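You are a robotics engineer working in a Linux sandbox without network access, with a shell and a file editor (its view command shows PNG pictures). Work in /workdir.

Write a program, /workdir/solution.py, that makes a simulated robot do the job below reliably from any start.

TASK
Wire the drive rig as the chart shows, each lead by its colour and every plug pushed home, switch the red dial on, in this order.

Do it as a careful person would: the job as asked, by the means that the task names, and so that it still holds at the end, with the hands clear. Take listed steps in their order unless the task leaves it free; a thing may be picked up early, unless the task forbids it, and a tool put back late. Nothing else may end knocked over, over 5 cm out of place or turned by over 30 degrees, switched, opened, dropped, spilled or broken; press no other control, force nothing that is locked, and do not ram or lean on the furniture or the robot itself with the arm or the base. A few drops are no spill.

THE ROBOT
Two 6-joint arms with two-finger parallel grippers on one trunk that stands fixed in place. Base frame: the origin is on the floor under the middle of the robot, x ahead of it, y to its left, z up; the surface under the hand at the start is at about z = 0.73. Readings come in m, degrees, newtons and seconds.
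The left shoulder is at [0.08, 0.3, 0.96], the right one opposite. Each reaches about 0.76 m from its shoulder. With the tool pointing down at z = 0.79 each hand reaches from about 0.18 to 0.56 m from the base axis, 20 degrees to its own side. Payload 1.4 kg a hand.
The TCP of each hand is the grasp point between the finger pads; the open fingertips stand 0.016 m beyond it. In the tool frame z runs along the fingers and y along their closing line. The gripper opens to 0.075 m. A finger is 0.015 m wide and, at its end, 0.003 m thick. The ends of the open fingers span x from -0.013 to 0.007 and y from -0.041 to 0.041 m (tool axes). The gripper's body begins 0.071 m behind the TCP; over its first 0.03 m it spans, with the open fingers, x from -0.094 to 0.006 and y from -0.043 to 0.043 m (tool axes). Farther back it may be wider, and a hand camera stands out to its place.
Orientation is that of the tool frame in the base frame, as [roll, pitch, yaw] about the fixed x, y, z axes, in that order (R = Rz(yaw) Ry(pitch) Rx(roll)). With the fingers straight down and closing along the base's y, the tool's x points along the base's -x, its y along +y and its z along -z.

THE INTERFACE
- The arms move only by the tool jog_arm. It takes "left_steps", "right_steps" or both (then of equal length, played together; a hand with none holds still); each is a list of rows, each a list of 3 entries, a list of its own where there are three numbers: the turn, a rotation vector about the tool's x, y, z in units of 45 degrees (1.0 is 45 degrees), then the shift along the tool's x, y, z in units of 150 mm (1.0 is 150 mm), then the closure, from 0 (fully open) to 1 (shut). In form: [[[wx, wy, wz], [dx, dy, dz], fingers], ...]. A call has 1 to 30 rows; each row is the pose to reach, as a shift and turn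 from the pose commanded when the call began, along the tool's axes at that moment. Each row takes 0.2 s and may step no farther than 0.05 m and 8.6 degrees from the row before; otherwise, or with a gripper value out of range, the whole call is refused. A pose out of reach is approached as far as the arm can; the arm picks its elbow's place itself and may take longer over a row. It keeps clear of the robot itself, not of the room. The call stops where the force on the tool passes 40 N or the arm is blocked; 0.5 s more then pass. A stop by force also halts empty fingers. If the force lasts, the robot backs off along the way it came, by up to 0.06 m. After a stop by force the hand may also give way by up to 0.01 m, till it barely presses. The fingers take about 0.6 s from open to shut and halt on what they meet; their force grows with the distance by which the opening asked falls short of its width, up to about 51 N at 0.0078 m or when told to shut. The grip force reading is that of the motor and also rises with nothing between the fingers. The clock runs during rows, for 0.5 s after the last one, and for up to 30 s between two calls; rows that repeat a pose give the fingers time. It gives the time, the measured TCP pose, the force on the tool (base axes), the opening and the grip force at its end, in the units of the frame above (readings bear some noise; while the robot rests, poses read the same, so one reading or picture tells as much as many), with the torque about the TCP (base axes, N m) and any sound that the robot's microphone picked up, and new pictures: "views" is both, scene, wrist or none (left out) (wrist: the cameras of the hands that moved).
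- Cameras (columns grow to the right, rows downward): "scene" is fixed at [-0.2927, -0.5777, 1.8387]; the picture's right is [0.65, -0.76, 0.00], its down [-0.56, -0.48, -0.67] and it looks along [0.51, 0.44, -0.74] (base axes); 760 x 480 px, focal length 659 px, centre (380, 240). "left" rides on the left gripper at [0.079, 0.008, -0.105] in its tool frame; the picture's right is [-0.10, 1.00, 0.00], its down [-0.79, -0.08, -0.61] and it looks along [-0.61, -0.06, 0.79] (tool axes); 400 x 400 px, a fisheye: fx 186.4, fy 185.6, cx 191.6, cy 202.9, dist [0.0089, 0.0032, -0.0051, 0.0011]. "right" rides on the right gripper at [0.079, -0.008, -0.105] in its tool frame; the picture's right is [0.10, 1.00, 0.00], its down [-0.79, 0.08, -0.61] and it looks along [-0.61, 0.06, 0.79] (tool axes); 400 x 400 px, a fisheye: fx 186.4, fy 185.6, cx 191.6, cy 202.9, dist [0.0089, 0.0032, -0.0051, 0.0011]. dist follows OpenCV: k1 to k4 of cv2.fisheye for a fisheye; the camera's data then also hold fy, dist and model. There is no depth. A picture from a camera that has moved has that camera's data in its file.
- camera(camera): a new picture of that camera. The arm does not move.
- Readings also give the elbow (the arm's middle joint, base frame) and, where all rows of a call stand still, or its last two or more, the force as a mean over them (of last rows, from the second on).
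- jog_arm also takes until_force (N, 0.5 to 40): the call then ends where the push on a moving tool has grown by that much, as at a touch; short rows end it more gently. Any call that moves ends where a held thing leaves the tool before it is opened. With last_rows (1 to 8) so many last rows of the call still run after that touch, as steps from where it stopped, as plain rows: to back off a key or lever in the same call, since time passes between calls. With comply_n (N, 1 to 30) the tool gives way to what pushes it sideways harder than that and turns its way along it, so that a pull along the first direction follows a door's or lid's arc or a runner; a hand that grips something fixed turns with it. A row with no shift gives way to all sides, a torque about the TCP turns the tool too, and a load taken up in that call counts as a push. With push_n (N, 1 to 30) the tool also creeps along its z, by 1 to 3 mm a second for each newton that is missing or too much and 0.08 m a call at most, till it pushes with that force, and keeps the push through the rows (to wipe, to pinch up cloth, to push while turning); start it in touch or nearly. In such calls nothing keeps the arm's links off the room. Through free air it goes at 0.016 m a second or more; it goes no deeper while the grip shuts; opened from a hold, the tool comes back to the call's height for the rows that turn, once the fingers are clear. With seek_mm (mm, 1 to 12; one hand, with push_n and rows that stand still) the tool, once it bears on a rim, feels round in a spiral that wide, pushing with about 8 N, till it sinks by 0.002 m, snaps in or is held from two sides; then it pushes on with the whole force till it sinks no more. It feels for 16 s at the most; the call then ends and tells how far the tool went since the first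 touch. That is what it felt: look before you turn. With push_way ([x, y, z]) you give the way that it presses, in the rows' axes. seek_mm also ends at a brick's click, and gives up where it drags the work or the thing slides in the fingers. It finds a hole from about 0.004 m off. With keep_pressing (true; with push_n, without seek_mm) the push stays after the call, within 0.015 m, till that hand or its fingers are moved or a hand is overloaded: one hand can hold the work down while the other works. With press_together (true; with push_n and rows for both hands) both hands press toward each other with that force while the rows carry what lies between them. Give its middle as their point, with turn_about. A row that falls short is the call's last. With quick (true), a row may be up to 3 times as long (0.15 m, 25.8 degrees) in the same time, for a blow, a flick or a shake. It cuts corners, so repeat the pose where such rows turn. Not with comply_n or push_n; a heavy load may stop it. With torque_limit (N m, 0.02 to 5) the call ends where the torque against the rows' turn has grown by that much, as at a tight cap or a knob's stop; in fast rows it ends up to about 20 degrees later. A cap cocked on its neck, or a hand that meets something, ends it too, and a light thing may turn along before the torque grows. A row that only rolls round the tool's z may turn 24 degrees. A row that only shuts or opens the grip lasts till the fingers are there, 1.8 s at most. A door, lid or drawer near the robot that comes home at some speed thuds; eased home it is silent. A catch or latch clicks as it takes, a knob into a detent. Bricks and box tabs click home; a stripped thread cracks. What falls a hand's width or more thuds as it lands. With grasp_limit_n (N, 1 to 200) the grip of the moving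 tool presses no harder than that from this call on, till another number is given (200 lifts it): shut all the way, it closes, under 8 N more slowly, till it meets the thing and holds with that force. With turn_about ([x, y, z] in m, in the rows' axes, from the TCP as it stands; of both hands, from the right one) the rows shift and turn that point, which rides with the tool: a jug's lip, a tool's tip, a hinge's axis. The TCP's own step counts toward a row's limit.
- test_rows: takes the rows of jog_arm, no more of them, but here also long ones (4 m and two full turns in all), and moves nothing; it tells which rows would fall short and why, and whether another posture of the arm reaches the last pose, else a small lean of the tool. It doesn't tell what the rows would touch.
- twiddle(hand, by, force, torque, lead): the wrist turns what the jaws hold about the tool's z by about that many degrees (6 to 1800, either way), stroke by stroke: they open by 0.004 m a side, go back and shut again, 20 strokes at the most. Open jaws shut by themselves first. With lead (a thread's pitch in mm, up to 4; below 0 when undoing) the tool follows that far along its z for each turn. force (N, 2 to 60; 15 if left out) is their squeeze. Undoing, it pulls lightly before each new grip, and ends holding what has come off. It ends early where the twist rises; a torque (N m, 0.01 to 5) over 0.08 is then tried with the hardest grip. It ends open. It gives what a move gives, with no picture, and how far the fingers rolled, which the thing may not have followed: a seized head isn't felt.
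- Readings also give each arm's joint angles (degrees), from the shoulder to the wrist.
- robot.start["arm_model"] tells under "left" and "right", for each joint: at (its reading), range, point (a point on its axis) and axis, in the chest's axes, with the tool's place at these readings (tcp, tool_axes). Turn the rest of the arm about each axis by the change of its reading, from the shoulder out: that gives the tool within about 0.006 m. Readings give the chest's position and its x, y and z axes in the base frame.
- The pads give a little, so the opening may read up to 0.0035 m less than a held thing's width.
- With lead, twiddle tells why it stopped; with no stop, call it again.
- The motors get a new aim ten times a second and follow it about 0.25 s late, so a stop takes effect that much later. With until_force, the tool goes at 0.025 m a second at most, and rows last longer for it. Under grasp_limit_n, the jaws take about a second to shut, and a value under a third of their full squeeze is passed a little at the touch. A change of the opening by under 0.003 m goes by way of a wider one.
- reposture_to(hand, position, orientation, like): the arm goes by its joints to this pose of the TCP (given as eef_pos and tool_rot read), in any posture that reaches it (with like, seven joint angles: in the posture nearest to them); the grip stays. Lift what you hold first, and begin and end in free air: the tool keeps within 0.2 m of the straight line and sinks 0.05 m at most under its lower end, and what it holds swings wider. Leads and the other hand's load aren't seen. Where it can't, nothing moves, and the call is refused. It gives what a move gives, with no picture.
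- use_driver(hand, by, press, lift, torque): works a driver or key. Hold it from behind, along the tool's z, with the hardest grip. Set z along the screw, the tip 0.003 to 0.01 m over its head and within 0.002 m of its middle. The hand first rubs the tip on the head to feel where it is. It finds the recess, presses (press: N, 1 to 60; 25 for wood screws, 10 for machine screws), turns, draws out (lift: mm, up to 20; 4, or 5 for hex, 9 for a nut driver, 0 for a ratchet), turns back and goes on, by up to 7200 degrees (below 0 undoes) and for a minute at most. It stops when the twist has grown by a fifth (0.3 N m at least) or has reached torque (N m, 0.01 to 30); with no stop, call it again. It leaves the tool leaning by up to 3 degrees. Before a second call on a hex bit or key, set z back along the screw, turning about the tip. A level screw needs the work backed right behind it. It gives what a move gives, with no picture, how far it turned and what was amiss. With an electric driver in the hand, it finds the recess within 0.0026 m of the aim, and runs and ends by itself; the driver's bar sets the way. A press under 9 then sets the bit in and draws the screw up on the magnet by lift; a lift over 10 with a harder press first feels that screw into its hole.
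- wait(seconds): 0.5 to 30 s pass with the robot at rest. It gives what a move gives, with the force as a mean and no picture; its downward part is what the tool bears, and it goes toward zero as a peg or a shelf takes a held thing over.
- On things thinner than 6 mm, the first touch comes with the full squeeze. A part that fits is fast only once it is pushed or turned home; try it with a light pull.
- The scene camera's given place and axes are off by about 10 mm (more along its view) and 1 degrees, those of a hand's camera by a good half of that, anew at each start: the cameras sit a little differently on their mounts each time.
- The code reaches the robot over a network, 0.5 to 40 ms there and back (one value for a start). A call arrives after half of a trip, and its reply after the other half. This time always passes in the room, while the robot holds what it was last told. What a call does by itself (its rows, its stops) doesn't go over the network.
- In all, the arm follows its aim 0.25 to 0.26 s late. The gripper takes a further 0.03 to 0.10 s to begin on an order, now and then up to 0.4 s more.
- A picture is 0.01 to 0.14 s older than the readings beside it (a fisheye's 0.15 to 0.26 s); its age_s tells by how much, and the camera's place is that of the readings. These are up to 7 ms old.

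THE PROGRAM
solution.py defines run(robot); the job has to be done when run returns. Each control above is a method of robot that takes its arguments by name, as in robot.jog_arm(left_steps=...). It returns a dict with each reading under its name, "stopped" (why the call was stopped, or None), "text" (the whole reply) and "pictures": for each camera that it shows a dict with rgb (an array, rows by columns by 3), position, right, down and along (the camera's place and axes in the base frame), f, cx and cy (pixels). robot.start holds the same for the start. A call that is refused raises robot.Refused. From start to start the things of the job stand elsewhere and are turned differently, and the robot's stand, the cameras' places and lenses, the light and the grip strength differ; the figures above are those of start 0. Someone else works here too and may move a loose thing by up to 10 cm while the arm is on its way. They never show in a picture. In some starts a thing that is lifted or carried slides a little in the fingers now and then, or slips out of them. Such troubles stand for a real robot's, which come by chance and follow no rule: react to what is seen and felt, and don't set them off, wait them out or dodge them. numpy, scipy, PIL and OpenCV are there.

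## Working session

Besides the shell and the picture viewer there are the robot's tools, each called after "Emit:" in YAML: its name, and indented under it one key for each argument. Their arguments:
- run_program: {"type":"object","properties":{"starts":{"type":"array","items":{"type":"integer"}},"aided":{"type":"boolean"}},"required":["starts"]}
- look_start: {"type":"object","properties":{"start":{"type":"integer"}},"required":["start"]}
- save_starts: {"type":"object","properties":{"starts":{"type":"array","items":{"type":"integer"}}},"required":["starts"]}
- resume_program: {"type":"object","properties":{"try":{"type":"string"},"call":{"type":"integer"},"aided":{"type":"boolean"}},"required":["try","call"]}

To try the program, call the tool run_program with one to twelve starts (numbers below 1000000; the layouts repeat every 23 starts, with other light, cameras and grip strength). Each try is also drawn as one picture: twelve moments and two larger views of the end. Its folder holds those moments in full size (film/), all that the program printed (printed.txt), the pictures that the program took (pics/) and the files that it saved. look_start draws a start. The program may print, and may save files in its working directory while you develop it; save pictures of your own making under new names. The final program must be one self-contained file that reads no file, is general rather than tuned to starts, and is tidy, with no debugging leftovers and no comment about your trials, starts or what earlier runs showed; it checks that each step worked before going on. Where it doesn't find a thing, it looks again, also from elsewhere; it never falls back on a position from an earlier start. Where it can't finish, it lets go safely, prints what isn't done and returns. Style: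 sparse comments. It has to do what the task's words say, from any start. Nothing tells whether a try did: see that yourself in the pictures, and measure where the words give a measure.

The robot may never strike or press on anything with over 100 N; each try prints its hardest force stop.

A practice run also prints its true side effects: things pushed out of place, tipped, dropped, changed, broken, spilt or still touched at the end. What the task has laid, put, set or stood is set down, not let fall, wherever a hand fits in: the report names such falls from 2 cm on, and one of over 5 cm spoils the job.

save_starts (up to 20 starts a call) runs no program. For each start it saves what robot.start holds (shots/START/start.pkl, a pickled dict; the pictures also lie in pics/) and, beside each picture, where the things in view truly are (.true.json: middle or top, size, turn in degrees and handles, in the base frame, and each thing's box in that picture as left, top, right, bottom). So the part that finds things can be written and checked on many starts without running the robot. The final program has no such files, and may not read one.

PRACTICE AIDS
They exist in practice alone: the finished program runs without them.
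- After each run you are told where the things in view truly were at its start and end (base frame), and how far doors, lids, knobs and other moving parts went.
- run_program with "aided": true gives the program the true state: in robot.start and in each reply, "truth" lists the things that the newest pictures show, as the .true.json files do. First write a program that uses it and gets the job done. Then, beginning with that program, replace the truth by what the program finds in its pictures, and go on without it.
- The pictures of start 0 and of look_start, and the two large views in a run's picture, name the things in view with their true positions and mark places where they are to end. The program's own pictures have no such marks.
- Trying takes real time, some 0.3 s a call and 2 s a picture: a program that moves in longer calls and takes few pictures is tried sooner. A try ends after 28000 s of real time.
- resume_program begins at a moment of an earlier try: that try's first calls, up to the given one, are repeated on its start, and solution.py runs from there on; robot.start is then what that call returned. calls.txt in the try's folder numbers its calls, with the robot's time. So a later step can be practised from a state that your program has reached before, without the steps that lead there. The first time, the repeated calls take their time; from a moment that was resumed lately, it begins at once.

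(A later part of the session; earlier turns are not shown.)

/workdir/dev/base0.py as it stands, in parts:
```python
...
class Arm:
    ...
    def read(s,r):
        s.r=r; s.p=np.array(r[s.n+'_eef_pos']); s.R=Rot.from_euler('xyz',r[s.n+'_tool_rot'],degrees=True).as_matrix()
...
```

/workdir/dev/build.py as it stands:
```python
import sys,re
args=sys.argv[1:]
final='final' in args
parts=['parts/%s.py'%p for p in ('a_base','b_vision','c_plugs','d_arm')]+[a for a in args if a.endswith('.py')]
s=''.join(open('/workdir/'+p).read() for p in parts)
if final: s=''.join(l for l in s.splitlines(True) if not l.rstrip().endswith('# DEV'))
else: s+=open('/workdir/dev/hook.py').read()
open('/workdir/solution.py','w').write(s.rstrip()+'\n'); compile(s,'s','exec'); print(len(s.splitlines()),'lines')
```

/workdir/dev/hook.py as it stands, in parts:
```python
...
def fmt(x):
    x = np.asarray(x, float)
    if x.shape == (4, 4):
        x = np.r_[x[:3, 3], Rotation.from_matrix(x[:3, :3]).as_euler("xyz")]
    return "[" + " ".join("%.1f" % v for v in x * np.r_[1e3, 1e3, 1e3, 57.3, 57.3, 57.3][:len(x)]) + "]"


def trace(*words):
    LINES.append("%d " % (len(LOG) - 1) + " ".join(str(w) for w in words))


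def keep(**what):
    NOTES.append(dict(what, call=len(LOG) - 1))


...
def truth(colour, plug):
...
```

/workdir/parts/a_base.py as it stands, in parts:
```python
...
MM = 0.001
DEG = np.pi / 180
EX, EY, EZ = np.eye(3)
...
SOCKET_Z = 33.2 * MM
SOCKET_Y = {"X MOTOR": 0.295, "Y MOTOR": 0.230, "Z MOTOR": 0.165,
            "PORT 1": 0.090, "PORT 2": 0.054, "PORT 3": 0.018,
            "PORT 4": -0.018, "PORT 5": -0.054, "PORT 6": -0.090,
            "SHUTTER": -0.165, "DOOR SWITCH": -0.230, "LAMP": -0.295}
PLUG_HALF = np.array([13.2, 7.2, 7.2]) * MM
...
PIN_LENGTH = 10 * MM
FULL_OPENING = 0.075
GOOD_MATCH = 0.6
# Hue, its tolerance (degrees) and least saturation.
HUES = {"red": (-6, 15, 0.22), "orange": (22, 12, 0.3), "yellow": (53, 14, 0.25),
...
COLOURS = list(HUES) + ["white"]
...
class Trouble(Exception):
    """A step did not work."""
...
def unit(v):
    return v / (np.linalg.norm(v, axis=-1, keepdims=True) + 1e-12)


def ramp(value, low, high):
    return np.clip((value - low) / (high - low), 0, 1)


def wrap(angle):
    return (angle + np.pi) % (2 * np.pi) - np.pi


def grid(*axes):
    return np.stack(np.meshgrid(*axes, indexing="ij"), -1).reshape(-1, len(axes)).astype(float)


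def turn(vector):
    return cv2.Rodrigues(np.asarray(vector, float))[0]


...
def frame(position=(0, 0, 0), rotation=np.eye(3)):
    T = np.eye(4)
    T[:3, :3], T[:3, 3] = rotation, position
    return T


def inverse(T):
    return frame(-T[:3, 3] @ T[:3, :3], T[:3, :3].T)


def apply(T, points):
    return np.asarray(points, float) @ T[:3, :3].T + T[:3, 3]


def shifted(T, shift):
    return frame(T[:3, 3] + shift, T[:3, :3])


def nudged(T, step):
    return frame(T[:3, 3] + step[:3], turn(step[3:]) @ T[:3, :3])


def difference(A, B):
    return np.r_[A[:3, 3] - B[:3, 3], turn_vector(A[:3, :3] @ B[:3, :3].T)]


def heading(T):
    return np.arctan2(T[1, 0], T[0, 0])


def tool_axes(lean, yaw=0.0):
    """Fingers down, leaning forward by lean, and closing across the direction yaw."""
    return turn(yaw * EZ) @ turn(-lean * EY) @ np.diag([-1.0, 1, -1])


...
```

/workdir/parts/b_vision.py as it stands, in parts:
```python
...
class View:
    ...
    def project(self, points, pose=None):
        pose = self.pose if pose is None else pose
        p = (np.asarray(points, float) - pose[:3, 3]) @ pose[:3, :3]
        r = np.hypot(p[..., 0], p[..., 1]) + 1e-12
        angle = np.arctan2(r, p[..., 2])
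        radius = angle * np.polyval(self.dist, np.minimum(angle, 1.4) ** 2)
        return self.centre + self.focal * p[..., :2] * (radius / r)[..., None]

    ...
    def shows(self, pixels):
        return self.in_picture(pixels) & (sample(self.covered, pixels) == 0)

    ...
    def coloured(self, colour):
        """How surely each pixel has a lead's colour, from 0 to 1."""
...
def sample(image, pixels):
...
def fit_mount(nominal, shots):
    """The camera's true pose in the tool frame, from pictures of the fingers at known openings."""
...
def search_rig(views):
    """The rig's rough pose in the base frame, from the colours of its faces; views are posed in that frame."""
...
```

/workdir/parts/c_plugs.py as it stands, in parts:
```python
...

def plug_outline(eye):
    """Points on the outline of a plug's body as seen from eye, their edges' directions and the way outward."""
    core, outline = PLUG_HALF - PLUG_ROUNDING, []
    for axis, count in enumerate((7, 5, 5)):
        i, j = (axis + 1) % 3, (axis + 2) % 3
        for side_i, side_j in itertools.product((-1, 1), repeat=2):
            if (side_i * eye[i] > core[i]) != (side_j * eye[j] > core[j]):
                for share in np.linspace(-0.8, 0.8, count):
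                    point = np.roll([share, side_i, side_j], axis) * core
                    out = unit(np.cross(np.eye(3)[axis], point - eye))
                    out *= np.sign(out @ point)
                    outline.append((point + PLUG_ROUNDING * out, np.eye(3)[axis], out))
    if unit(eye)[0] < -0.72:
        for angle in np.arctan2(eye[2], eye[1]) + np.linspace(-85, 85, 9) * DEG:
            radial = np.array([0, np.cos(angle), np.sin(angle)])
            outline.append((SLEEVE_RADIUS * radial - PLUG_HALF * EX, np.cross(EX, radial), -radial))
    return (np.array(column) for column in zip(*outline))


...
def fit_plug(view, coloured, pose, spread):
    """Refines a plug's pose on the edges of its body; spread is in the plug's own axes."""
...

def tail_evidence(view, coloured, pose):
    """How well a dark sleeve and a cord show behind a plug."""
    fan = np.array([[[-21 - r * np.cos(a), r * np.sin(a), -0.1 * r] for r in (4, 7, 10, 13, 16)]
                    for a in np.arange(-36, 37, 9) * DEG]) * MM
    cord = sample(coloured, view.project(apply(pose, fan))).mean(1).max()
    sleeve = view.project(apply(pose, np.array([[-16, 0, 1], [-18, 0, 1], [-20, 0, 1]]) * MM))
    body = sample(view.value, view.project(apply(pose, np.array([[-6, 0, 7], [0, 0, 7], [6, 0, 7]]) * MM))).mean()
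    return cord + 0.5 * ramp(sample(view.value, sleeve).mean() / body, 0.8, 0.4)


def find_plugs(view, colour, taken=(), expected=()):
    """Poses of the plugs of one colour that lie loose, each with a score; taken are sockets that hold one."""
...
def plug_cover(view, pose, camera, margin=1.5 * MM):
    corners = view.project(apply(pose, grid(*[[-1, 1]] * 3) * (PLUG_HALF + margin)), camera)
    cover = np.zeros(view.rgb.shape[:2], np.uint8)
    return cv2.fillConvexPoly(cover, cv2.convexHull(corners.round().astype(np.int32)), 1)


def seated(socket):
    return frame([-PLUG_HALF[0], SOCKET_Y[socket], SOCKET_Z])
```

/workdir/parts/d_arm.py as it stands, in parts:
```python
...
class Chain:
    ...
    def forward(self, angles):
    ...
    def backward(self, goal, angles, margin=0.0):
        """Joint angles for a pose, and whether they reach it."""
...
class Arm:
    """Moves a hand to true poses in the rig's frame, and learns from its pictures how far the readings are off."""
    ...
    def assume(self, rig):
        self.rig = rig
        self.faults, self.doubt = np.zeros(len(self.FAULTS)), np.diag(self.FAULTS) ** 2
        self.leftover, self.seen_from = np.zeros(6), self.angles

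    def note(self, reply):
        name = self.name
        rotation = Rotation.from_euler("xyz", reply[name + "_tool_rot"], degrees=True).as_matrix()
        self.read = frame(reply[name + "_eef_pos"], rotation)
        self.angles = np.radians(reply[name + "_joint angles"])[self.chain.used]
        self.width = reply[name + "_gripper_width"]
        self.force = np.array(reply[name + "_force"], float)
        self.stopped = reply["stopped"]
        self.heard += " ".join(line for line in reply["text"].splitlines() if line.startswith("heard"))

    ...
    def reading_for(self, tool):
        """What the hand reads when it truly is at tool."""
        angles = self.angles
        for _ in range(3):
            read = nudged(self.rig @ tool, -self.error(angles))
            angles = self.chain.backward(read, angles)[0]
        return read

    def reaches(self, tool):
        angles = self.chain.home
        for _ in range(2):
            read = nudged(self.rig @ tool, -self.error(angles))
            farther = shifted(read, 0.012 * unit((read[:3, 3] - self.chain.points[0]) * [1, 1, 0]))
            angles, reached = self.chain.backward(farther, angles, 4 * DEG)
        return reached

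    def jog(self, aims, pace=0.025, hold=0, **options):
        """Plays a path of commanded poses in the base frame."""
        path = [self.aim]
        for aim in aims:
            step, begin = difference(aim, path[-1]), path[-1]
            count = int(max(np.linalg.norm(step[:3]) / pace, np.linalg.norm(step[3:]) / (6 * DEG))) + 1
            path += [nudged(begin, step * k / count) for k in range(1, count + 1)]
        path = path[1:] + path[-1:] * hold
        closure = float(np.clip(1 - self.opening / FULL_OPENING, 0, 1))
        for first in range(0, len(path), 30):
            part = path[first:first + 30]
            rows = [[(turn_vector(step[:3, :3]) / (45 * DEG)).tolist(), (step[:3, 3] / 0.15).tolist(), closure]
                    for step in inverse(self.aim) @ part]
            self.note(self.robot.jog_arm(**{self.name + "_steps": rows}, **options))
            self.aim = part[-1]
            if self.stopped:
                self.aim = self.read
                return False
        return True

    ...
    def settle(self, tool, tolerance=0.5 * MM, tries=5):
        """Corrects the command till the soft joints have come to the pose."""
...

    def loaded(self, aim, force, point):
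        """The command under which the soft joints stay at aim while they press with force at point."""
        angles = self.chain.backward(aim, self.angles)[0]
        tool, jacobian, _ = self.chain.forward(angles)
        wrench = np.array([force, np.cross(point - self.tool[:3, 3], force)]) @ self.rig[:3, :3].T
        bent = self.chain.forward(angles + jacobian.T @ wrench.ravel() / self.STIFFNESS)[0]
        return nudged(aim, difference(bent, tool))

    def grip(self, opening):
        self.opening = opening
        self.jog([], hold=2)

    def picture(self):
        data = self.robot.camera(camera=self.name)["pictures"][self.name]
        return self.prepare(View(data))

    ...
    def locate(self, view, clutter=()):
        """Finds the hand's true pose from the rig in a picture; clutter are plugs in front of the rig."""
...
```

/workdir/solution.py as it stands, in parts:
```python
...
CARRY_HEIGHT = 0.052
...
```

```bash
cd /workdir && python - <<'EOF'
p='parts/d_arm.py'; s=open(p).read()
s=s.replace('''self.heard += " ".join(line for line in reply["text"].splitlines() if line.startswith("heard"))''','''self.heard += str(reply.get("heard", ""))''')
a=s.index("    def loaded("); b=s.index("    def grip(")
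s=s[:a]+'''    def bent(self, aim, change):
        """A command with its joints turned by change(jacobian)."""
        angles = self.chain.backward(aim, self.angles)[0]
        tool, jacobian, _ = self.chain.forward(angles)
        return nudged(aim, difference(self.chain.forward(angles + change(jacobian))[0], tool))

    def glide(self, aim):
        """Comes to a command from behind with all joints turning, so that friction and play repeat."""
        def run_up(jacobian):
            change = np.linalg.lstsq(jacobian, np.r_[-0.011 * self.rig[:3, 0], 0, 0, 0], rcond=0.005)[0]
            return np.sign(change) * np.maximum(np.abs(change), self.RUN_UP)

        begin = self.bent(aim, run_up)
        step = difference(aim, begin)
        self.jog([shifted(self.aim, -0.008 * self.rig[:3, 0]), begin]
                 + [nudged(begin, share * step) for share in (0, 0.25, 0.5, 0.7, 0.87, 1)], hold=2)

    def press(self, aim, force, point):
        """Presses at point for a second; the command bends each soft joint just as far as the load bends it back."""
        wrench = (np.array([force, np.cross(point - self.tool[:3, 3], force)]) @ self.rig[:3, :3].T).ravel()
        shares = (0, 0, 0.06, 0.12, 0.2, 0.35, 0.5, 0.65, 0.8, 0.9, 1, 1, 1, 1, 1, 1, 0.5, 0)
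        self.jog([self.bent(aim, lambda jacobian: share * jacobian.T @ wrench / self.STIFFNESS) for share in shares],
                 pace=0.048, hold=2)

'''+s[b:]
s=s.replace("    PLAY =","    RUN_UP = np.array([0.6, 0.6, 0.6, 1.0, 0.8, 0]) * DEG\n    PLAY =").replace("(6 * DEG)","(8 * DEG)")
open(p,'w').write(s)

p='parts/c_plugs.py'; s=open(p).read()
s=s.replace('''def tail_evidence(''','''def fit_held(view, colour, tool, held, freedom):
    """A plug's pose in the tool frame; it is square and centred between the pads, and may have slid along them."""
    plug, fit = fit_plug(view, view.coloured(colour), tool @ held,
                         np.r_[freedom * 0.5 * MM, 0.3 * MM, freedom * 0.3 * MM, 0.4 * DEG, freedom * DEG, 0.4 * DEG])
    return inverse(tool) @ plug, fit


def between_pads(held):
    along = unit(held[:3, 0] * [1, 0, 1])
    across = EY * np.sign(held[1, 1])
    return frame(held[:3, 3] * [1, 0, 1], np.array([along, across, np.cross(along, across)]).T)


def tail_evidence(''')
open(p,'w').write(s)
EOF
cat > parts/e_plan.py <<'EOF'
# ---------------------------------------------------------------- what lies on the mat

def apart(a, b):
    return np.linalg.norm(a[:2, 3] - b[:2, 3])


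def lying(x, y):
    return frame([x, y, 7.4 * MM])


class Plug:
    """A loose plug; fresh tells that it was seen from near by since a lead was last moved."""

    def __init__(self, colour, pose, trust, fresh):
        self.colour, self.pose, self.trust, self.fresh = colour, pose, trust, fresh

    @property
    def y(self):
        return self.pose[1, 3]


class Mat:
    """Where the loose plugs and the cords were last seen, and which sockets hold a plug."""

    def __init__(self):
        self.sightings = {colour: [] for colour in COLOURS}
        self.plugged = {}
        self.cells = grid(np.arange(-0.21, -0.01, 0.003), np.arange(-0.39, 0.39, 0.003), [0.005])
        self.cords = {colour: np.zeros(len(self.cells), bool) for colour in COLOURS}

    def update(self, view):
        def distance(pose):
            return np.linalg.norm(pose[:3, 3] - view.pose[:3, 3])

        pixels = view.project(self.cells)
        seen = view.shows(pixels) & (np.linalg.norm(self.cells - view.pose[:3, 3], axis=-1) < 0.28)
        for colour, old in self.sightings.items():
            self.cords[colour][seen] = sample(view.coloured(colour), pixels)[seen] > 0.5
            new = [Plug(colour, pose, score * min(1, 0.22 / distance(pose)), distance(pose) < NEAR)
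                   for score, pose in find_plugs(view, colour, self.plugged, [plug.pose for plug in old])]
            for plug in old:
                again = [other for other in new if apart(other.pose, plug.pose) < 0.015]
                if not again:
                    plain = view.shows(view.project(apply(plug.pose, CORNERS * PLUG_HALF))).all()
                    if plain and distance(plug.pose) < 0.27:
                        plug.trust, plug.fresh = 0.5 * plug.trust, False
                    new.append(plug)
                elif not again[0].fresh and again[0].trust < plug.trust:
                    new = [other for other in new if other not in again] + [plug]
            self.sightings[colour] = sorted([plug for plug in new if plug.trust > 0.5], key=lambda p: -p.trust)[:4]

    def loose(self, *colours):
        return [plug for colour in colours or COLOURS for plug in self.sightings[colour][:self.lacking(colour)]]

    def lacking(self, colour):
        return 2 - list(self.plugged.values()).count(colour)

    def take(self, plug):
        for colour, sightings in self.sightings.items():
            self.sightings[colour] = [other for other in sightings if other is not plug]
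            for other in sightings:
                other.fresh = False

    def room(self, spots, colour):
        """Free width beside each place for a plug, with the plugs and cords of the other leads in mind."""
        things = [self.cells[self.cords[other], :2] for other in COLOURS if other != colour]
        things += [apply(plug.pose, grid([-0.02, 0, 0.02], [-0.007, 0.007], [0]))[:, :2]
                   for plug in self.loose() if plug.colour != colour]
        things += [grid(np.arange(-0.1, 0, 0.01), [SOCKET_Y[socket]]) for socket in self.plugged]
        off = np.abs(np.vstack(things + [[[1, 1]]]) - spots[:, None])
        return np.hypot(2 * np.maximum(off[..., 0] - 0.02, 0), off[..., 1]).min(1)


# ---------------------------------------------------------------- planning

Move = namedtuple("Move", "plug place socket")
LEANS, LEAN_COSTS = np.array([27, 36, 16]) * DEG, np.array([0, 0.3, 0.4])


def grasp_pose(plug, lean):
    yaw = heading(plug)
    lowest = turn(-lean * EY) @ [-7 * MM, 0, -16 * MM]
    return frame(plug[:3, 3] * [1, 1, 0] + turn(yaw * EZ) @ ([-7 * MM, 0, 2 * MM] - lowest), tool_axes(lean, yaw))


class Planner:
    """Chooses moves that neither drag a lead nor twist it nor hang a cord over a loose plug."""

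    def __init__(self, arms, mat, chart):
        self.arms, self.mat = arms, mat
        self.sockets = {colour: sorted(sockets, key=SOCKET_Y.get) for colour, sockets in chart.items()}
        self.known_reach, self.lead = {}, None

    def reach(self, pose):
        """The cost of taking a plug in this pose, by arm and lean."""
        key = tuple(np.round(pose[:2, 3] / 0.005)) + (round(heading(pose) / DEG),)
        if key not in self.known_reach:
            reached = [[arm.reaches(grasp_pose(pose, lean)) for lean in LEANS] for arm in self.arms]
            side = (self.arms[0].rig @ pose)[1, 3]
            self.known_reach[key] = np.where(reached, LEAN_COSTS + np.maximum([[-side], [side]], 0), np.inf)
        return self.known_reach[key]

    def hand_for(self, *poses):
        costs = np.max([self.reach(pose) for pose in poses], 0)
        if not np.isfinite(costs.min()):
            return None
        arm, lean = np.unravel_index(costs.argmin(), costs.shape)
        return self.arms[arm], LEANS[lean]

    def pairs(self, colour):
        """A lead's loose plugs, each with its socket."""
        return list(zip(sorted(self.mat.loose(colour), key=lambda plug: plug.y),
                        [socket for socket in self.sockets[colour] if socket not in self.mat.plugged]))

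    def choose_lead(self, colours):
        """Leads with far to go come first, unless they would cover others that have."""
        ways = [(plug, abs(SOCKET_Y[socket] - plug.y)) for colour in colours for plug, socket in self.pairs(colour)]

        def hindrance(colour):
            right, left = (SOCKET_Y[socket] for socket in self.sockets[colour])
            return sum(-way if plug.colour == colour else way * (right + 0.02 < plug.y < left - 0.02)
                       for plug, way in ways)

        if self.lead not in colours:
            self.lead = min(colours, key=hindrance)
        return self.lead

    def next_move(self, colours):
        lead = self.choose_lead(colours)
        short = [Move(plug, seated(socket), socket) for colour in colours if colour != lead
                 for plug, socket in self.pairs(colour)
                 if abs(plug.y - SOCKET_Y[socket]) < 0.07 and self.hand_for(plug.pose, seated(socket))]
        move = short[0] if short else self.walk(lead)
        return (move.socket and self.clearing(move)) or move

    def clearing(self, move):
        """A move that takes a loose plug from under the cord that move will hang up, if there is one."""
        line = SOCKET_Y[move.socket]
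        lines = np.array([y for socket, y in SOCKET_Y.items() if socket not in self.mat.plugged])
        for plug, socket in (pair for colour in self.sockets for pair in self.pairs(colour)):
            if plug is not move.plug and abs(plug.y - line) < 0.024 and plug.pose[0, 3] > -0.15:
                spots = grid([-0.06], plug.y + np.arange(-0.1, 0.101, 0.004))
                ys = spots[:, 1]
                room = np.minimum(self.mat.room(spots, plug.colour), np.abs(ys - line) - 0.004)
                for mate in self.mat.loose(plug.colour):
                    if mate is not plug:
                        room = np.minimum(room, (ys - mate.y) * np.sign(plug.y - mate.y) - 0.008)
                costs = (4 * ramp(room, 0.033, 0) + 8 * np.abs(ys - plug.y) + 2 * np.abs(ys - SOCKET_Y[socket])
                         + ramp(np.abs(ys[:, None] - lines).min(1), 0.036, 0.02) + 9 * (np.abs(ys - line) < 0.028))
                place = lying(*spots[costs.argmin()])
                if self.hand_for(plug.pose, place):
                    return Move(plug, place, None)
        return None

    def places(self, colour):
        """Places where a plug can be set down, and what speaks against each."""
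        places = []
        for x in (-0.06, -0.1):
            spots = grid([x], np.arange(-0.375, 0.376, 0.005))
            room = self.mat.room(spots, colour)
            for first in range(0, len(spots), 4):
                best = first + room[first:first + 4].argmax()
                if room[best] > 0.012:
                    places.append((lying(*spots[best]), 5 * ramp(room[best], 0.045, 0.012) ** 3 + 25 * (-0.06 - x)))
        return places

    def walk(self, colour):
        """The first of the cheapest moves that walk a lead to its sockets, plug by plug."""
        sockets, loose, places = self.sockets[colour], [plug for plug, _ in self.pairs(colour)], self.places(colour)
        poses = [seated(socket) for socket in sockets] + [plug.pose for plug in loose] + [pose for pose, _ in places]
        xy, reach = np.array(poses)[:, :2, 3], np.array([self.reach(pose).ravel() for pose in poses])
        carry = np.maximum(reach[:, None], reach).min(2) + 1
        carry += np.r_[0, 0, [np.inf] * len(loose), [cost for _, cost in places]]
        carry[:2] = np.inf
        span, order = np.linalg.norm(xy[:, None] - xy, axis=2), xy[:, 1] - xy[:, None, 1]
        strain = (np.maximum(span - 0.24, 0) / 0.06) ** 2 + 20 * (order < 0.033) + 1.5 * ramp(np.abs(order), 0.06, 0.03)
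        to_go = np.full(span.shape, np.inf)
        to_go[0, 1] = 0
        for _ in range(8):
            after = to_go + strain
            to_go = np.minimum(to_go, np.minimum((carry[:, :, None] + after).min(1), (after[:, None] + carry).min(2)))
        unplugged = iter((2, 3))
        right, left = (k if socket in self.mat.plugged else next(unplugged) for k, socket in enumerate(sockets))
        options = np.array([carry[right] + after[:, left], carry[left] + after[right]])
        if not np.isfinite(options.min()):
            raise Trouble(f"no hand reaches the {colour} lead")
        end, to = np.unravel_index(options.argmin(), options.shape)
        trace("walk cost %.2f" % options.min())  # DEV
        return Move(loose[(right, left)[end] - 2], poses[to], sockets[to] if to < 2 else None)


EOF
cat > parts/f_job.py <<'EOF'
# ---------------------------------------------------------------- the job

class Job:
    def __init__(self, robot):
        self.arms = [Arm(robot, "left"), Arm(robot, "right")]
        self.working, self.mat, self.planner = list(self.arms), Mat(), None

    def calibrate(self, arm):
        shots = []
        for opening in (0.06, 0.02):
            arm.opening = opening
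            arm.move(frame([0.33, arm.side * 0.17, 0.815], tool_axes(-8 * DEG)), hold=3)
            shots.append((arm.picture(), arm.width))
        nominal = arm.mount  # DEV
        arm.mount = fit_mount(arm.mount, shots)
        trace("mount", fmt(difference(arm.mount, nominal)))  # DEV

    def find_rig(self):
        views = []
        for arm in self.arms:
            self.calibrate(arm)
            arm.move(frame([0.37, arm.side * 0.13, 0.88], tool_axes(20 * DEG)), hold=2)
            views.append(arm.picture())
        rig = search_rig(views)
        trace("rig", fmt(rig))  # DEV
        for arm, view in zip(self.arms, views):
            arm.assume(rig)
            self.mat.update(arm.locate(view))

    def use(self, arm):
        for other in self.working:
            if other is not arm:
                other.jog([frame([0.36, other.side * 0.42, 0.9], tool_axes(15 * DEG))], pace=0.045)
        self.working = [arm]

    def look(self, arm, held=None):
        clutter = [seated(socket) for socket in self.mat.plugged] + ([] if held is None else [arm.tool @ held])
        view = arm.locate(arm.picture(), clutter)
        keep(pose=view.pose, tool=arm.tool, plugged=dict(self.mat.plugged), hand=arm.name, mount=arm.mount, width=arm.width, held=held)  # DEV
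        return view

    def look_from(self, arm, *path):
        self.use(arm)
        arm.opening = OPENING
        arm.move(*path, pace=0.04, hold=2)
        view = self.look(arm)
        self.mat.update(view)
        keep(pose=view.pose, plugs=[p.pose for p in self.mat.loose()])  # DEV
        return view

    def look_at(self, x, y):
        for back in (0, 0.04, 0.08):
            spot = lying(np.clip(x - back, -0.13, -0.06), np.clip(y, -0.38, 0.38))
            hand = self.planner.hand_for(spot)
            if hand:
                return self.look_from(hand[0], shifted(grasp_pose(spot, hand[1]), HOVER * EZ))

    def pick(self, arm, lean, plug):
        colour, pose = plug.colour, plug.pose
        self.look_from(arm, shifted(grasp_pose(pose, lean), HOVER * EZ))
        plug = next((other for other in self.mat.loose(colour) if other.fresh and apart(other.pose, pose) < 0.02
                     and abs(wrap(heading(other.pose) - heading(pose))) < 25 * DEG), None)
        if not plug:
            raise Trouble(f"the {colour} plug is not where it was")
        trace("hover", fmt(plug.pose), truth(colour, plug.pose))  # DEV
        arm.move(shifted(grasp_pose(plug.pose, lean), 0.022 * EZ), pace=0.02, hold=2)
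        view = self.look(arm)
        pose, fit = fit_plug(view, view.coloured(colour), plug.pose, np.r_[1 * MM, 2 * MM, 0.3 * MM, 1 * DEG, 1 * DEG, 3 * DEG])
        trace("near", fmt(pose), "%.2f" % fit, truth(colour, pose))  # DEV
        keep(pose=view.pose, plugs=[pose])  # DEV
        grasp = grasp_pose(pose, lean)
        arm.move(shifted(grasp, 0.015 * EZ), grasp, pace=0.008, hold=1)
        arm.settle(grasp, 1.5 * MM, 2)
        arm.grip(0)
        view = self.look(arm)
        held, fit = fit_held(view, colour, arm.tool, between_pads(inverse(arm.tool) @ pose), 1)
        trace("gripped", arm.width, fmt(arm.tool @ held), "held", fmt(held), "%.2f" % fit, truth(colour, arm.tool @ held))  # DEV
        keep(pose=view.pose, plugs=[arm.tool @ held])  # DEV
        if not 0.0125 < arm.width < 0.0155:
            self.let_go(arm)
            raise Trouble(f"the fingers did not close well on the {colour} plug")
        self.mat.take(plug)
        return held

    def carry(self, arm, held, goal):
        here, lane = arm.tool @ held, min(goal[0, 3], -0.07)
        over = [shifted(here, (CARRY_HEIGHT - here[2, 3]) * EZ)]
        if abs(goal[1, 3] - here[1, 3]) > 0.045:
            over += [frame([min(here[0, 3], lane), here[1, 3], CARRY_HEIGHT], here[:3, :3]), frame([lane, goal[1, 3], CARRY_HEIGHT])]
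        arm.move(*[pose @ inverse(held) for pose in over + [goal]], hold=2)

    def check_hold(self, arm, colour, held):
        if arm.width < 0.011:
            self.let_go(arm)
            raise Trouble(f"the {colour} plug slipped out")
        view = self.look(arm, held)
        now, fit = fit_held(view, colour, arm.tool, held, 4)
        keep(pose=view.pose, plugs=[arm.tool @ now])  # DEV
        slid = difference(arm.tool @ now, arm.tool @ held)
        if np.linalg.norm(slid[:3]) > 1 * MM:
            held = now
        trace("hold", arm.width, fmt(arm.tool @ held), "slid", fmt(slid), "%.2f" % fit, truth(colour, arm.tool @ held))  # DEV
        return held

    def let_go(self, arm):
        arm.jog([arm.read])
        arm.grip(OPENING)
        tool = arm.tool
        self.look_from(arm, shifted(tool, [-0.003, 0, 0.012]), shifted(tool, [-0.006, 0, 0.03]),
                       frame([min(tool[0, 3], -0.07), tool[1, 3], 0.1], tool[:3, :3]))

    def set_down(self, arm, colour, held, place):
        self.carry(arm, held, shifted(place, 0.025 * EZ))
        held = self.check_hold(arm, colour, held)
        arm.move(place @ inverse(held), pace=0.01, hold=1)
        self.mat.sightings[colour].append(Plug(colour, place, 1.0, False))
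        self.let_go(arm)

    def insert(self, arm, colour, held, socket):
        hole = frame([0, SOCKET_Y[socket], SOCKET_Z])
        self.carry(arm, held, shifted(seated(socket), -0.026 * EX))
        held = self.check_hold(arm, colour, held)
        aim = arm.reading_for(shifted(hole, -3 * MM * EX) @ inverse(held @ PIN_TIP))
        for side, up in ((0, 0), (0, 0.8), (0, -1), (1, 0), (-1, 0), (0, 2), (0, -2)):
            ready = shifted(hole, np.array([-3, side, up]) * MM)
            for _ in range(4):
                arm.glide(aim)
                held = self.check_hold(arm, colour, held)
                miss = difference(ready, arm.tool @ held @ PIN_TIP)
                trace("  miss", fmt(miss))  # DEV
                aim = nudged(aim, difference(arm.rig @ ready @ inverse(held @ PIN_TIP), arm.rig @ arm.tool))
                if np.linalg.norm(miss[1:3]) < 0.7 * MM and np.linalg.norm(miss[3:]) < 2 * DEG:
                    break
            step = arm.rig[:3, :3] @ (miss[:3] + 7 * MM * EX)
            arm.jog([shifted(arm.aim, step)], pace=0.002)
            for force in (17, 22, 26):
                arm.heard = ""
                arm.press(arm.aim, force * EX, hole[:3, 3])
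                if "snap" in arm.heard:
                    trace("pushed", socket, (side, up), force, "SNAP")  # DEV
                    self.mat.plugged[socket] = colour
                    return self.let_go(arm)
                held = self.check_hold(arm, colour, held)
                trace("pushed", socket, (side, up), force, fmt(difference(arm.tool @ held @ PIN_TIP, hole)))  # DEV
                if (arm.tool @ held @ PIN_TIP)[0, 3] < 3.5 * MM:
                    break
        raise Trouble(f"the {colour} plug does not go into {socket}")

    def step(self, colours):
        for colour in colours:
            for y in (-0.07, 0.07, 0.2, 0.33, -0.2, -0.33):
                if len(self.mat.loose(colour)) < self.mat.lacking(colour):
                    self.look_at(-0.08, y)
        move = self.planner.next_move(colours)
        trace("plan", move.plug.colour, fmt(move.plug.pose), "->", move.socket or fmt(move.place[:2, 3]), move.plug.fresh)  # DEV
        if not move.plug.fresh:
            return self.look_at(*move.plug.pose[:2, 3])
        arm, lean = self.planner.hand_for(move.plug.pose, move.place)
        trace("with", arm.name, round(lean / DEG))  # DEV
        held = self.pick(arm, lean, move.plug)
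        if move.socket:
            self.insert(arm, move.plug.colour, held, move.socket)
        else:
            self.set_down(arm, move.plug.colour, held, move.place)


def run(robot):
    job = Job(robot)
    job.find_rig()
    chart = {"white": ("PORT 2", "Z MOTOR"), "yellow": ("PORT 4", "DOOR SWITCH"), "green": ("PORT 1", "X MOTOR"),
             "red": ("PORT 3", "Y MOTOR"), "orange": ("PORT 6", "LAMP"), "blue": ("PORT 5", "SHUTTER")}
    job.planner = Planner(job.arms, job.mat, chart)
    troubles = 0
    for _ in range(50):
        colours = [colour for colour in chart if job.mat.lacking(colour)]
        if not colours or troubles > 3:
            break
        try:
            job.step(colours)
        except Trouble as trouble:
            trace("TROUBLE", trouble)  # DEV
            troubles += 1 + 5 * ("go into" in str(trouble))
    print(job.mat.plugged)
EOF
python - <<'EOF'
p='/workdir/parts/a_base.py'; s=open(p).read()
s=s.replace("GOOD_MATCH = 0.6\n","OPENING = 0.028\nHOVER = 0.075\nCARRY_HEIGHT = 0.052\nNEAR = 0.24\nGOOD_MATCH = 0.6\n")
open(p,'w').write(s)
p='/workdir/parts/c_plugs.py'; s=open(p).read()
s=s.replace("def plug_outline(eye):","CORNERS = grid(*[[-1, 1]] * 3)\nPIN_TIP = frame((PLUG_HALF[0] + PIN_LENGTH) * EX)\n\n\ndef plug_outline(eye):").replace("apply(pose, grid(*[[-1, 1]] * 3) *","apply(pose, CORNERS *")
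open(p,'w').write(s)
p='/workdir/dev/build.py'; s=open(p).read()
s=s.replace("""+[a for a in args if a.endswith('.py')]""","""+['parts/e_plan.py','parts/f_job.py']+[a for a in args if a.endswith('.py')]""")
open(p,'w').write(s)
EOF
python dev/build.py
```

```text
1183 lines
```

Emit:
run_program:
  starts: [0,2,3,4]
  aided: true

```text
start 0: the program ran to its end; ended at 562 s after 439 calls; force stops 0; side effects: none; picture: runs/013_start0/film.png
truly, at the start (base frame, m): green lead middle [0.303, 0.057, 0.741]; green plug middle [0.41, 0.092, 0.745], turned 91.0 degrees; green plug middle [0.412, 0.028, 0.745], turned 91.0 degrees; red lead middle [0.296, 0.325, 0.741]; red plug middle [0.404, 0.36, 0.745], turned 91.0 degrees; red plug middle [0.405, 0.296, 0.745], turned 91.0 degrees; white lead middle [0.31, -0.21, 0.741]; white plug middle [0.417, -0.176, 0.745], turned 91.0 degrees; white plug middle [0.419, -0.24, 0.745], turned 91.0 degrees; blue lead middle [0.313, -0.345, 0.741]; blue plug middle [0.42, -0.31, 0.745], turned 91.0 degrees; blue plug middle [0.422, -0.374, 0.745], turned 91.0 degrees; yellow lead middle [0.3, 0.191, 0.741]; yellow plug middle [0.407, 0.226, 0.745], turned 91.0 degrees; yellow plug middle [0.409, 0.162, 0.745], turned 91.0 degrees; orange lead middle [0.306, -0.076, 0.741]
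truly, at the end (base frame, m): green lead middle [0.359, 0.167, 0.754]; green plug middle [0.452, 0.289, 0.771], turned 92.0 degrees; green plug middle [0.457, 0.084, 0.771], turned 92.0 degrees; red lead middle [0.358, 0.126, 0.756]; red plug middle [0.454, 0.224, 0.771], turned 92.0 degrees; red plug middle [0.458, 0.013, 0.771], turned 90.0 degrees; white lead middle [0.351, 0.109, 0.752]; white plug middle [0.455, 0.159, 0.771], turned 91.0 degrees; white plug middle [0.458, 0.048, 0.771], turned 91.0 degrees; blue lead middle [0.356, -0.131, 0.753]; blue plug middle [0.461, -0.06, 0.771], turned 92.0 degrees; blue plug middle [0.462, -0.171, 0.771], turned 91.0 degrees; yellow lead middle [0.364, -0.137, 0.753]; yellow plug middle [0.46, -0.024, 0.772], turned 92.0 degrees; yellow plug middle [0.465, -0.235, 0.771], turned 91.0 degrees; orange lead middle [0.366, -0.187, 0.754]
{'PORT 1': 'green', 'PORT 6': 'orange', 'Z MOTOR': 'white', 'PORT 2': 'white', 'PORT 4': 'yellow', 'DOOR SWITCH': 'yellow', 'PORT 5': 'blue', 'SHUTTER': 'blue', 'PORT 3': 'red', 'Y MOTOR': 'red', 'LAMP': 'orange', 'X MOTOR': 'green'}
calls 440 real 702 cpu 56

start 2: the program ran to its end; ended at 581 s after 440 calls; force stops 0; side effects: none; picture: runs/013_start2/film.png
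truly, at the start (base frame, m): green lead middle [0.305, 0.006, 0.741]; green plug middle [0.412, 0.04, 0.745], turned 91.0 degrees; green plug middle [0.414, -0.024, 0.745], turned 91.0 degrees; red lead middle [0.299, 0.274, 0.741]; red plug middle [0.407, 0.308, 0.745], turned 91.0 degrees; red plug middle [0.408, 0.244, 0.745], turned 91.0 degrees; white lead middle [0.31, -0.262, 0.741]; white plug middle [0.418, -0.228, 0.745], turned 91.0 degrees; white plug middle [0.419, -0.292, 0.745], turned 91.0 degrees; blue lead middle [0.313, -0.396, 0.741]; blue plug middle [0.421, -0.362, 0.745], turned 91.0 degrees; blue plug middle [0.422, -0.426, 0.745], turned 91.0 degrees; yellow lead middle [0.302, 0.14, 0.741]; yellow plug middle [0.41, 0.174, 0.745], turned 91.0 degrees; yellow plug middle [0.411, 0.11, 0.745], turned 91.0 degrees; orange lead middle [0.307, -0.128, 0.741]
truly, at the end (base frame, m): green lead middle [0.383, 0.115, 0.755]; green plug middle [0.478, 0.237, 0.771], turned 92.0 degrees; green plug middle [0.48, 0.033, 0.771], turned 90.0 degrees; red lead middle [0.382, 0.077, 0.756]; red plug middle [0.479, 0.173, 0.771], turned 91.0 degrees; red plug middle [0.48, -0.039, 0.771], turned 89.0 degrees; white lead middle [0.374, 0.058, 0.752]; white plug middle [0.48, 0.108, 0.771], turned 90.0 degrees; white plug middle [0.479, -0.003, 0.771], turned 90.0 degrees; blue lead middle [0.376, -0.182, 0.754]; blue plug middle [0.481, -0.111, 0.771], turned 91.0 degrees; blue plug middle [0.482, -0.222, 0.771], turned 89.0 degrees; yellow lead middle [0.383, -0.188, 0.753]; yellow plug middle [0.481, -0.075, 0.772], turned 91.0 degrees; yellow plug middle [0.482, -0.287, 0.771], turned 90.0 degrees; orange lead middle [0.385, -0.234, 0.754]
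{'PORT 1': 'green', 'PORT 6': 'orange', 'Z MOTOR': 'white', 'PORT 2': 'white', 'PORT 4': 'yellow', 'DOOR SWITCH': 'yellow', 'PORT 5': 'blue', 'SHUTTER': 'blue', 'PORT 3': 'red', 'Y MOTOR': 'red', 'LAMP': 'orange', 'X MOTOR': 'green'}
calls 441 real 735 cpu 53

start 3: the program ran to its end; ended at 546 s after 421 calls; force stops 0; side effects: none; picture: runs/013_start3/film.png
truly, at the start (base frame, m): green lead middle [0.309, 0.013, 0.741]; green plug middle [0.417, 0.047, 0.745], turned 91.0 degrees; green plug middle [0.418, -0.017, 0.745], turned 91.0 degrees; red lead middle [0.305, 0.281, 0.741]; red plug middle [0.413, 0.315, 0.745], turned 91.0 degrees; red plug middle [0.414, 0.251, 0.745], turned 91.0 degrees; white lead middle [0.314, -0.255, 0.741]; white plug middle [0.422, -0.221, 0.745], turned 91.0 degrees; white plug middle [0.423, -0.285, 0.745], turned 91.0 degrees; blue lead middle [0.316, -0.389, 0.741]; blue plug middle [0.424, -0.355, 0.745], turned 91.0 degrees; blue plug middle [0.425, -0.419, 0.745], turned 91.0 degrees; yellow lead middle [0.307, 0.147, 0.741]; yellow plug middle [0.415, 0.181, 0.745], turned 91.0 degrees; yellow plug middle [0.416, 0.117, 0.745], turned 91.0 degrees; orange lead middle [0.312, -0.121, 0.741]
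truly, at the end (base frame, m): green lead middle [0.367, 0.121, 0.754]; green plug middle [0.46, 0.244, 0.771], turned 92.0 degrees; green plug middle [0.464, 0.039, 0.771], turned 91.0 degrees; red lead middle [0.365, 0.081, 0.756]; red plug middle [0.461, 0.179, 0.771], turned 91.0 degrees; red plug middle [0.464, -0.033, 0.772], turned 90.0 degrees; white lead middle [0.357, 0.065, 0.752]; white plug middle [0.462, 0.114, 0.771], turned 91.0 degrees; white plug middle [0.464, 0.003, 0.771], turned 91.0 degrees; blue lead middle [0.362, -0.176, 0.754]; blue plug middle [0.466, -0.106, 0.771], turned 93.0 degrees; blue plug middle [0.468, -0.216, 0.771], turned 91.0 degrees; yellow lead middle [0.369, -0.182, 0.753]; yellow plug middle [0.466, -0.069, 0.772], turned 91.0 degrees; yellow plug middle [0.469, -0.281, 0.771], turned 91.0 degrees; orange lead middle [0.371, -0.232, 0.755]
{'PORT 1': 'green', 'PORT 6': 'orange', 'Z MOTOR': 'white', 'PORT 2': 'white', 'PORT 4': 'yellow', 'DOOR SWITCH': 'yellow', 'PORT 5': 'blue', 'SHUTTER': 'blue', 'PORT 3': 'red', 'Y MOTOR': 'red', 'LAMP': 'orange', 'X MOTOR': 'green'}
calls 422 real 688 cpu 57

start 4: the program ran to its end; ended at 572 s after 449 calls; force stops 0; side effects: none; picture: runs/013_start4/film.png
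truly, at the start (base frame, m): green lead middle [0.295, 0.064, 0.741]; green plug middle [0.403, 0.095, 0.745], turned 90.0 degrees; green plug middle [0.403, 0.031, 0.745], turned 90.0 degrees; red lead middle [0.295, 0.332, 0.741]; red plug middle [0.404, 0.363, 0.745], turned 90.0 degrees; red plug middle [0.404, 0.299, 0.745], turned 90.0 degrees; white lead middle [0.294, -0.204, 0.741]; white plug middle [0.403, -0.173, 0.745], turned 90.0 degrees; white plug middle [0.402, -0.237, 0.745], turned 90.0 degrees; blue lead middle [0.294, -0.339, 0.741]; blue plug middle [0.402, -0.307, 0.745], turned 90.0 degrees; blue plug middle [0.402, -0.371, 0.745], turned 90.0 degrees; yellow lead middle [0.295, 0.198, 0.741]; yellow plug middle [0.403, 0.229, 0.745], turned 90.0 degrees; yellow plug middle [0.403, 0.165, 0.745], turned 90.0 degrees; orange lead middle [0.294, -0.07, 0.741]
truly, at the end (base frame, m): green lead middle [0.355, 0.171, 0.755]; green plug middle [0.451, 0.291, 0.772], turned 90.0 degrees; green plug middle [0.45, 0.086, 0.771], turned 90.0 degrees; red lead middle [0.352, 0.13, 0.756]; red plug middle [0.45, 0.226, 0.771], turned 90.0 degrees; red plug middle [0.449, 0.015, 0.771], turned 89.0 degrees; white lead middle [0.344, 0.113, 0.752]; white plug middle [0.45, 0.161, 0.771], turned 90.0 degrees; white plug middle [0.45, 0.05, 0.771], turned 89.0 degrees; blue lead middle [0.344, -0.127, 0.754]; blue plug middle [0.45, -0.058, 0.771], turned 90.0 degrees; blue plug middle [0.449, -0.169, 0.771], turned 90.0 degrees; yellow lead middle [0.351, -0.133, 0.753]; yellow plug middle [0.45, -0.022, 0.771], turned 91.0 degrees; yellow plug middle [0.449, -0.234, 0.771], turned 89.0 degrees; orange lead middle [0.352, -0.182, 0.755]
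{'PORT 1': 'green', 'PORT 6': 'orange', 'Z MOTOR': 'white', 'PORT 2': 'white', 'PORT 4': 'yellow', 'DOOR SWITCH': 'yellow', 'PORT 5': 'blue', 'SHUTTER': 'blue', 'PORT 3': 'red', 'Y MOTOR': 'red', 'LAMP': 'orange', 'X MOTOR': 'green'}
calls 450 real 727 cpu 52
```

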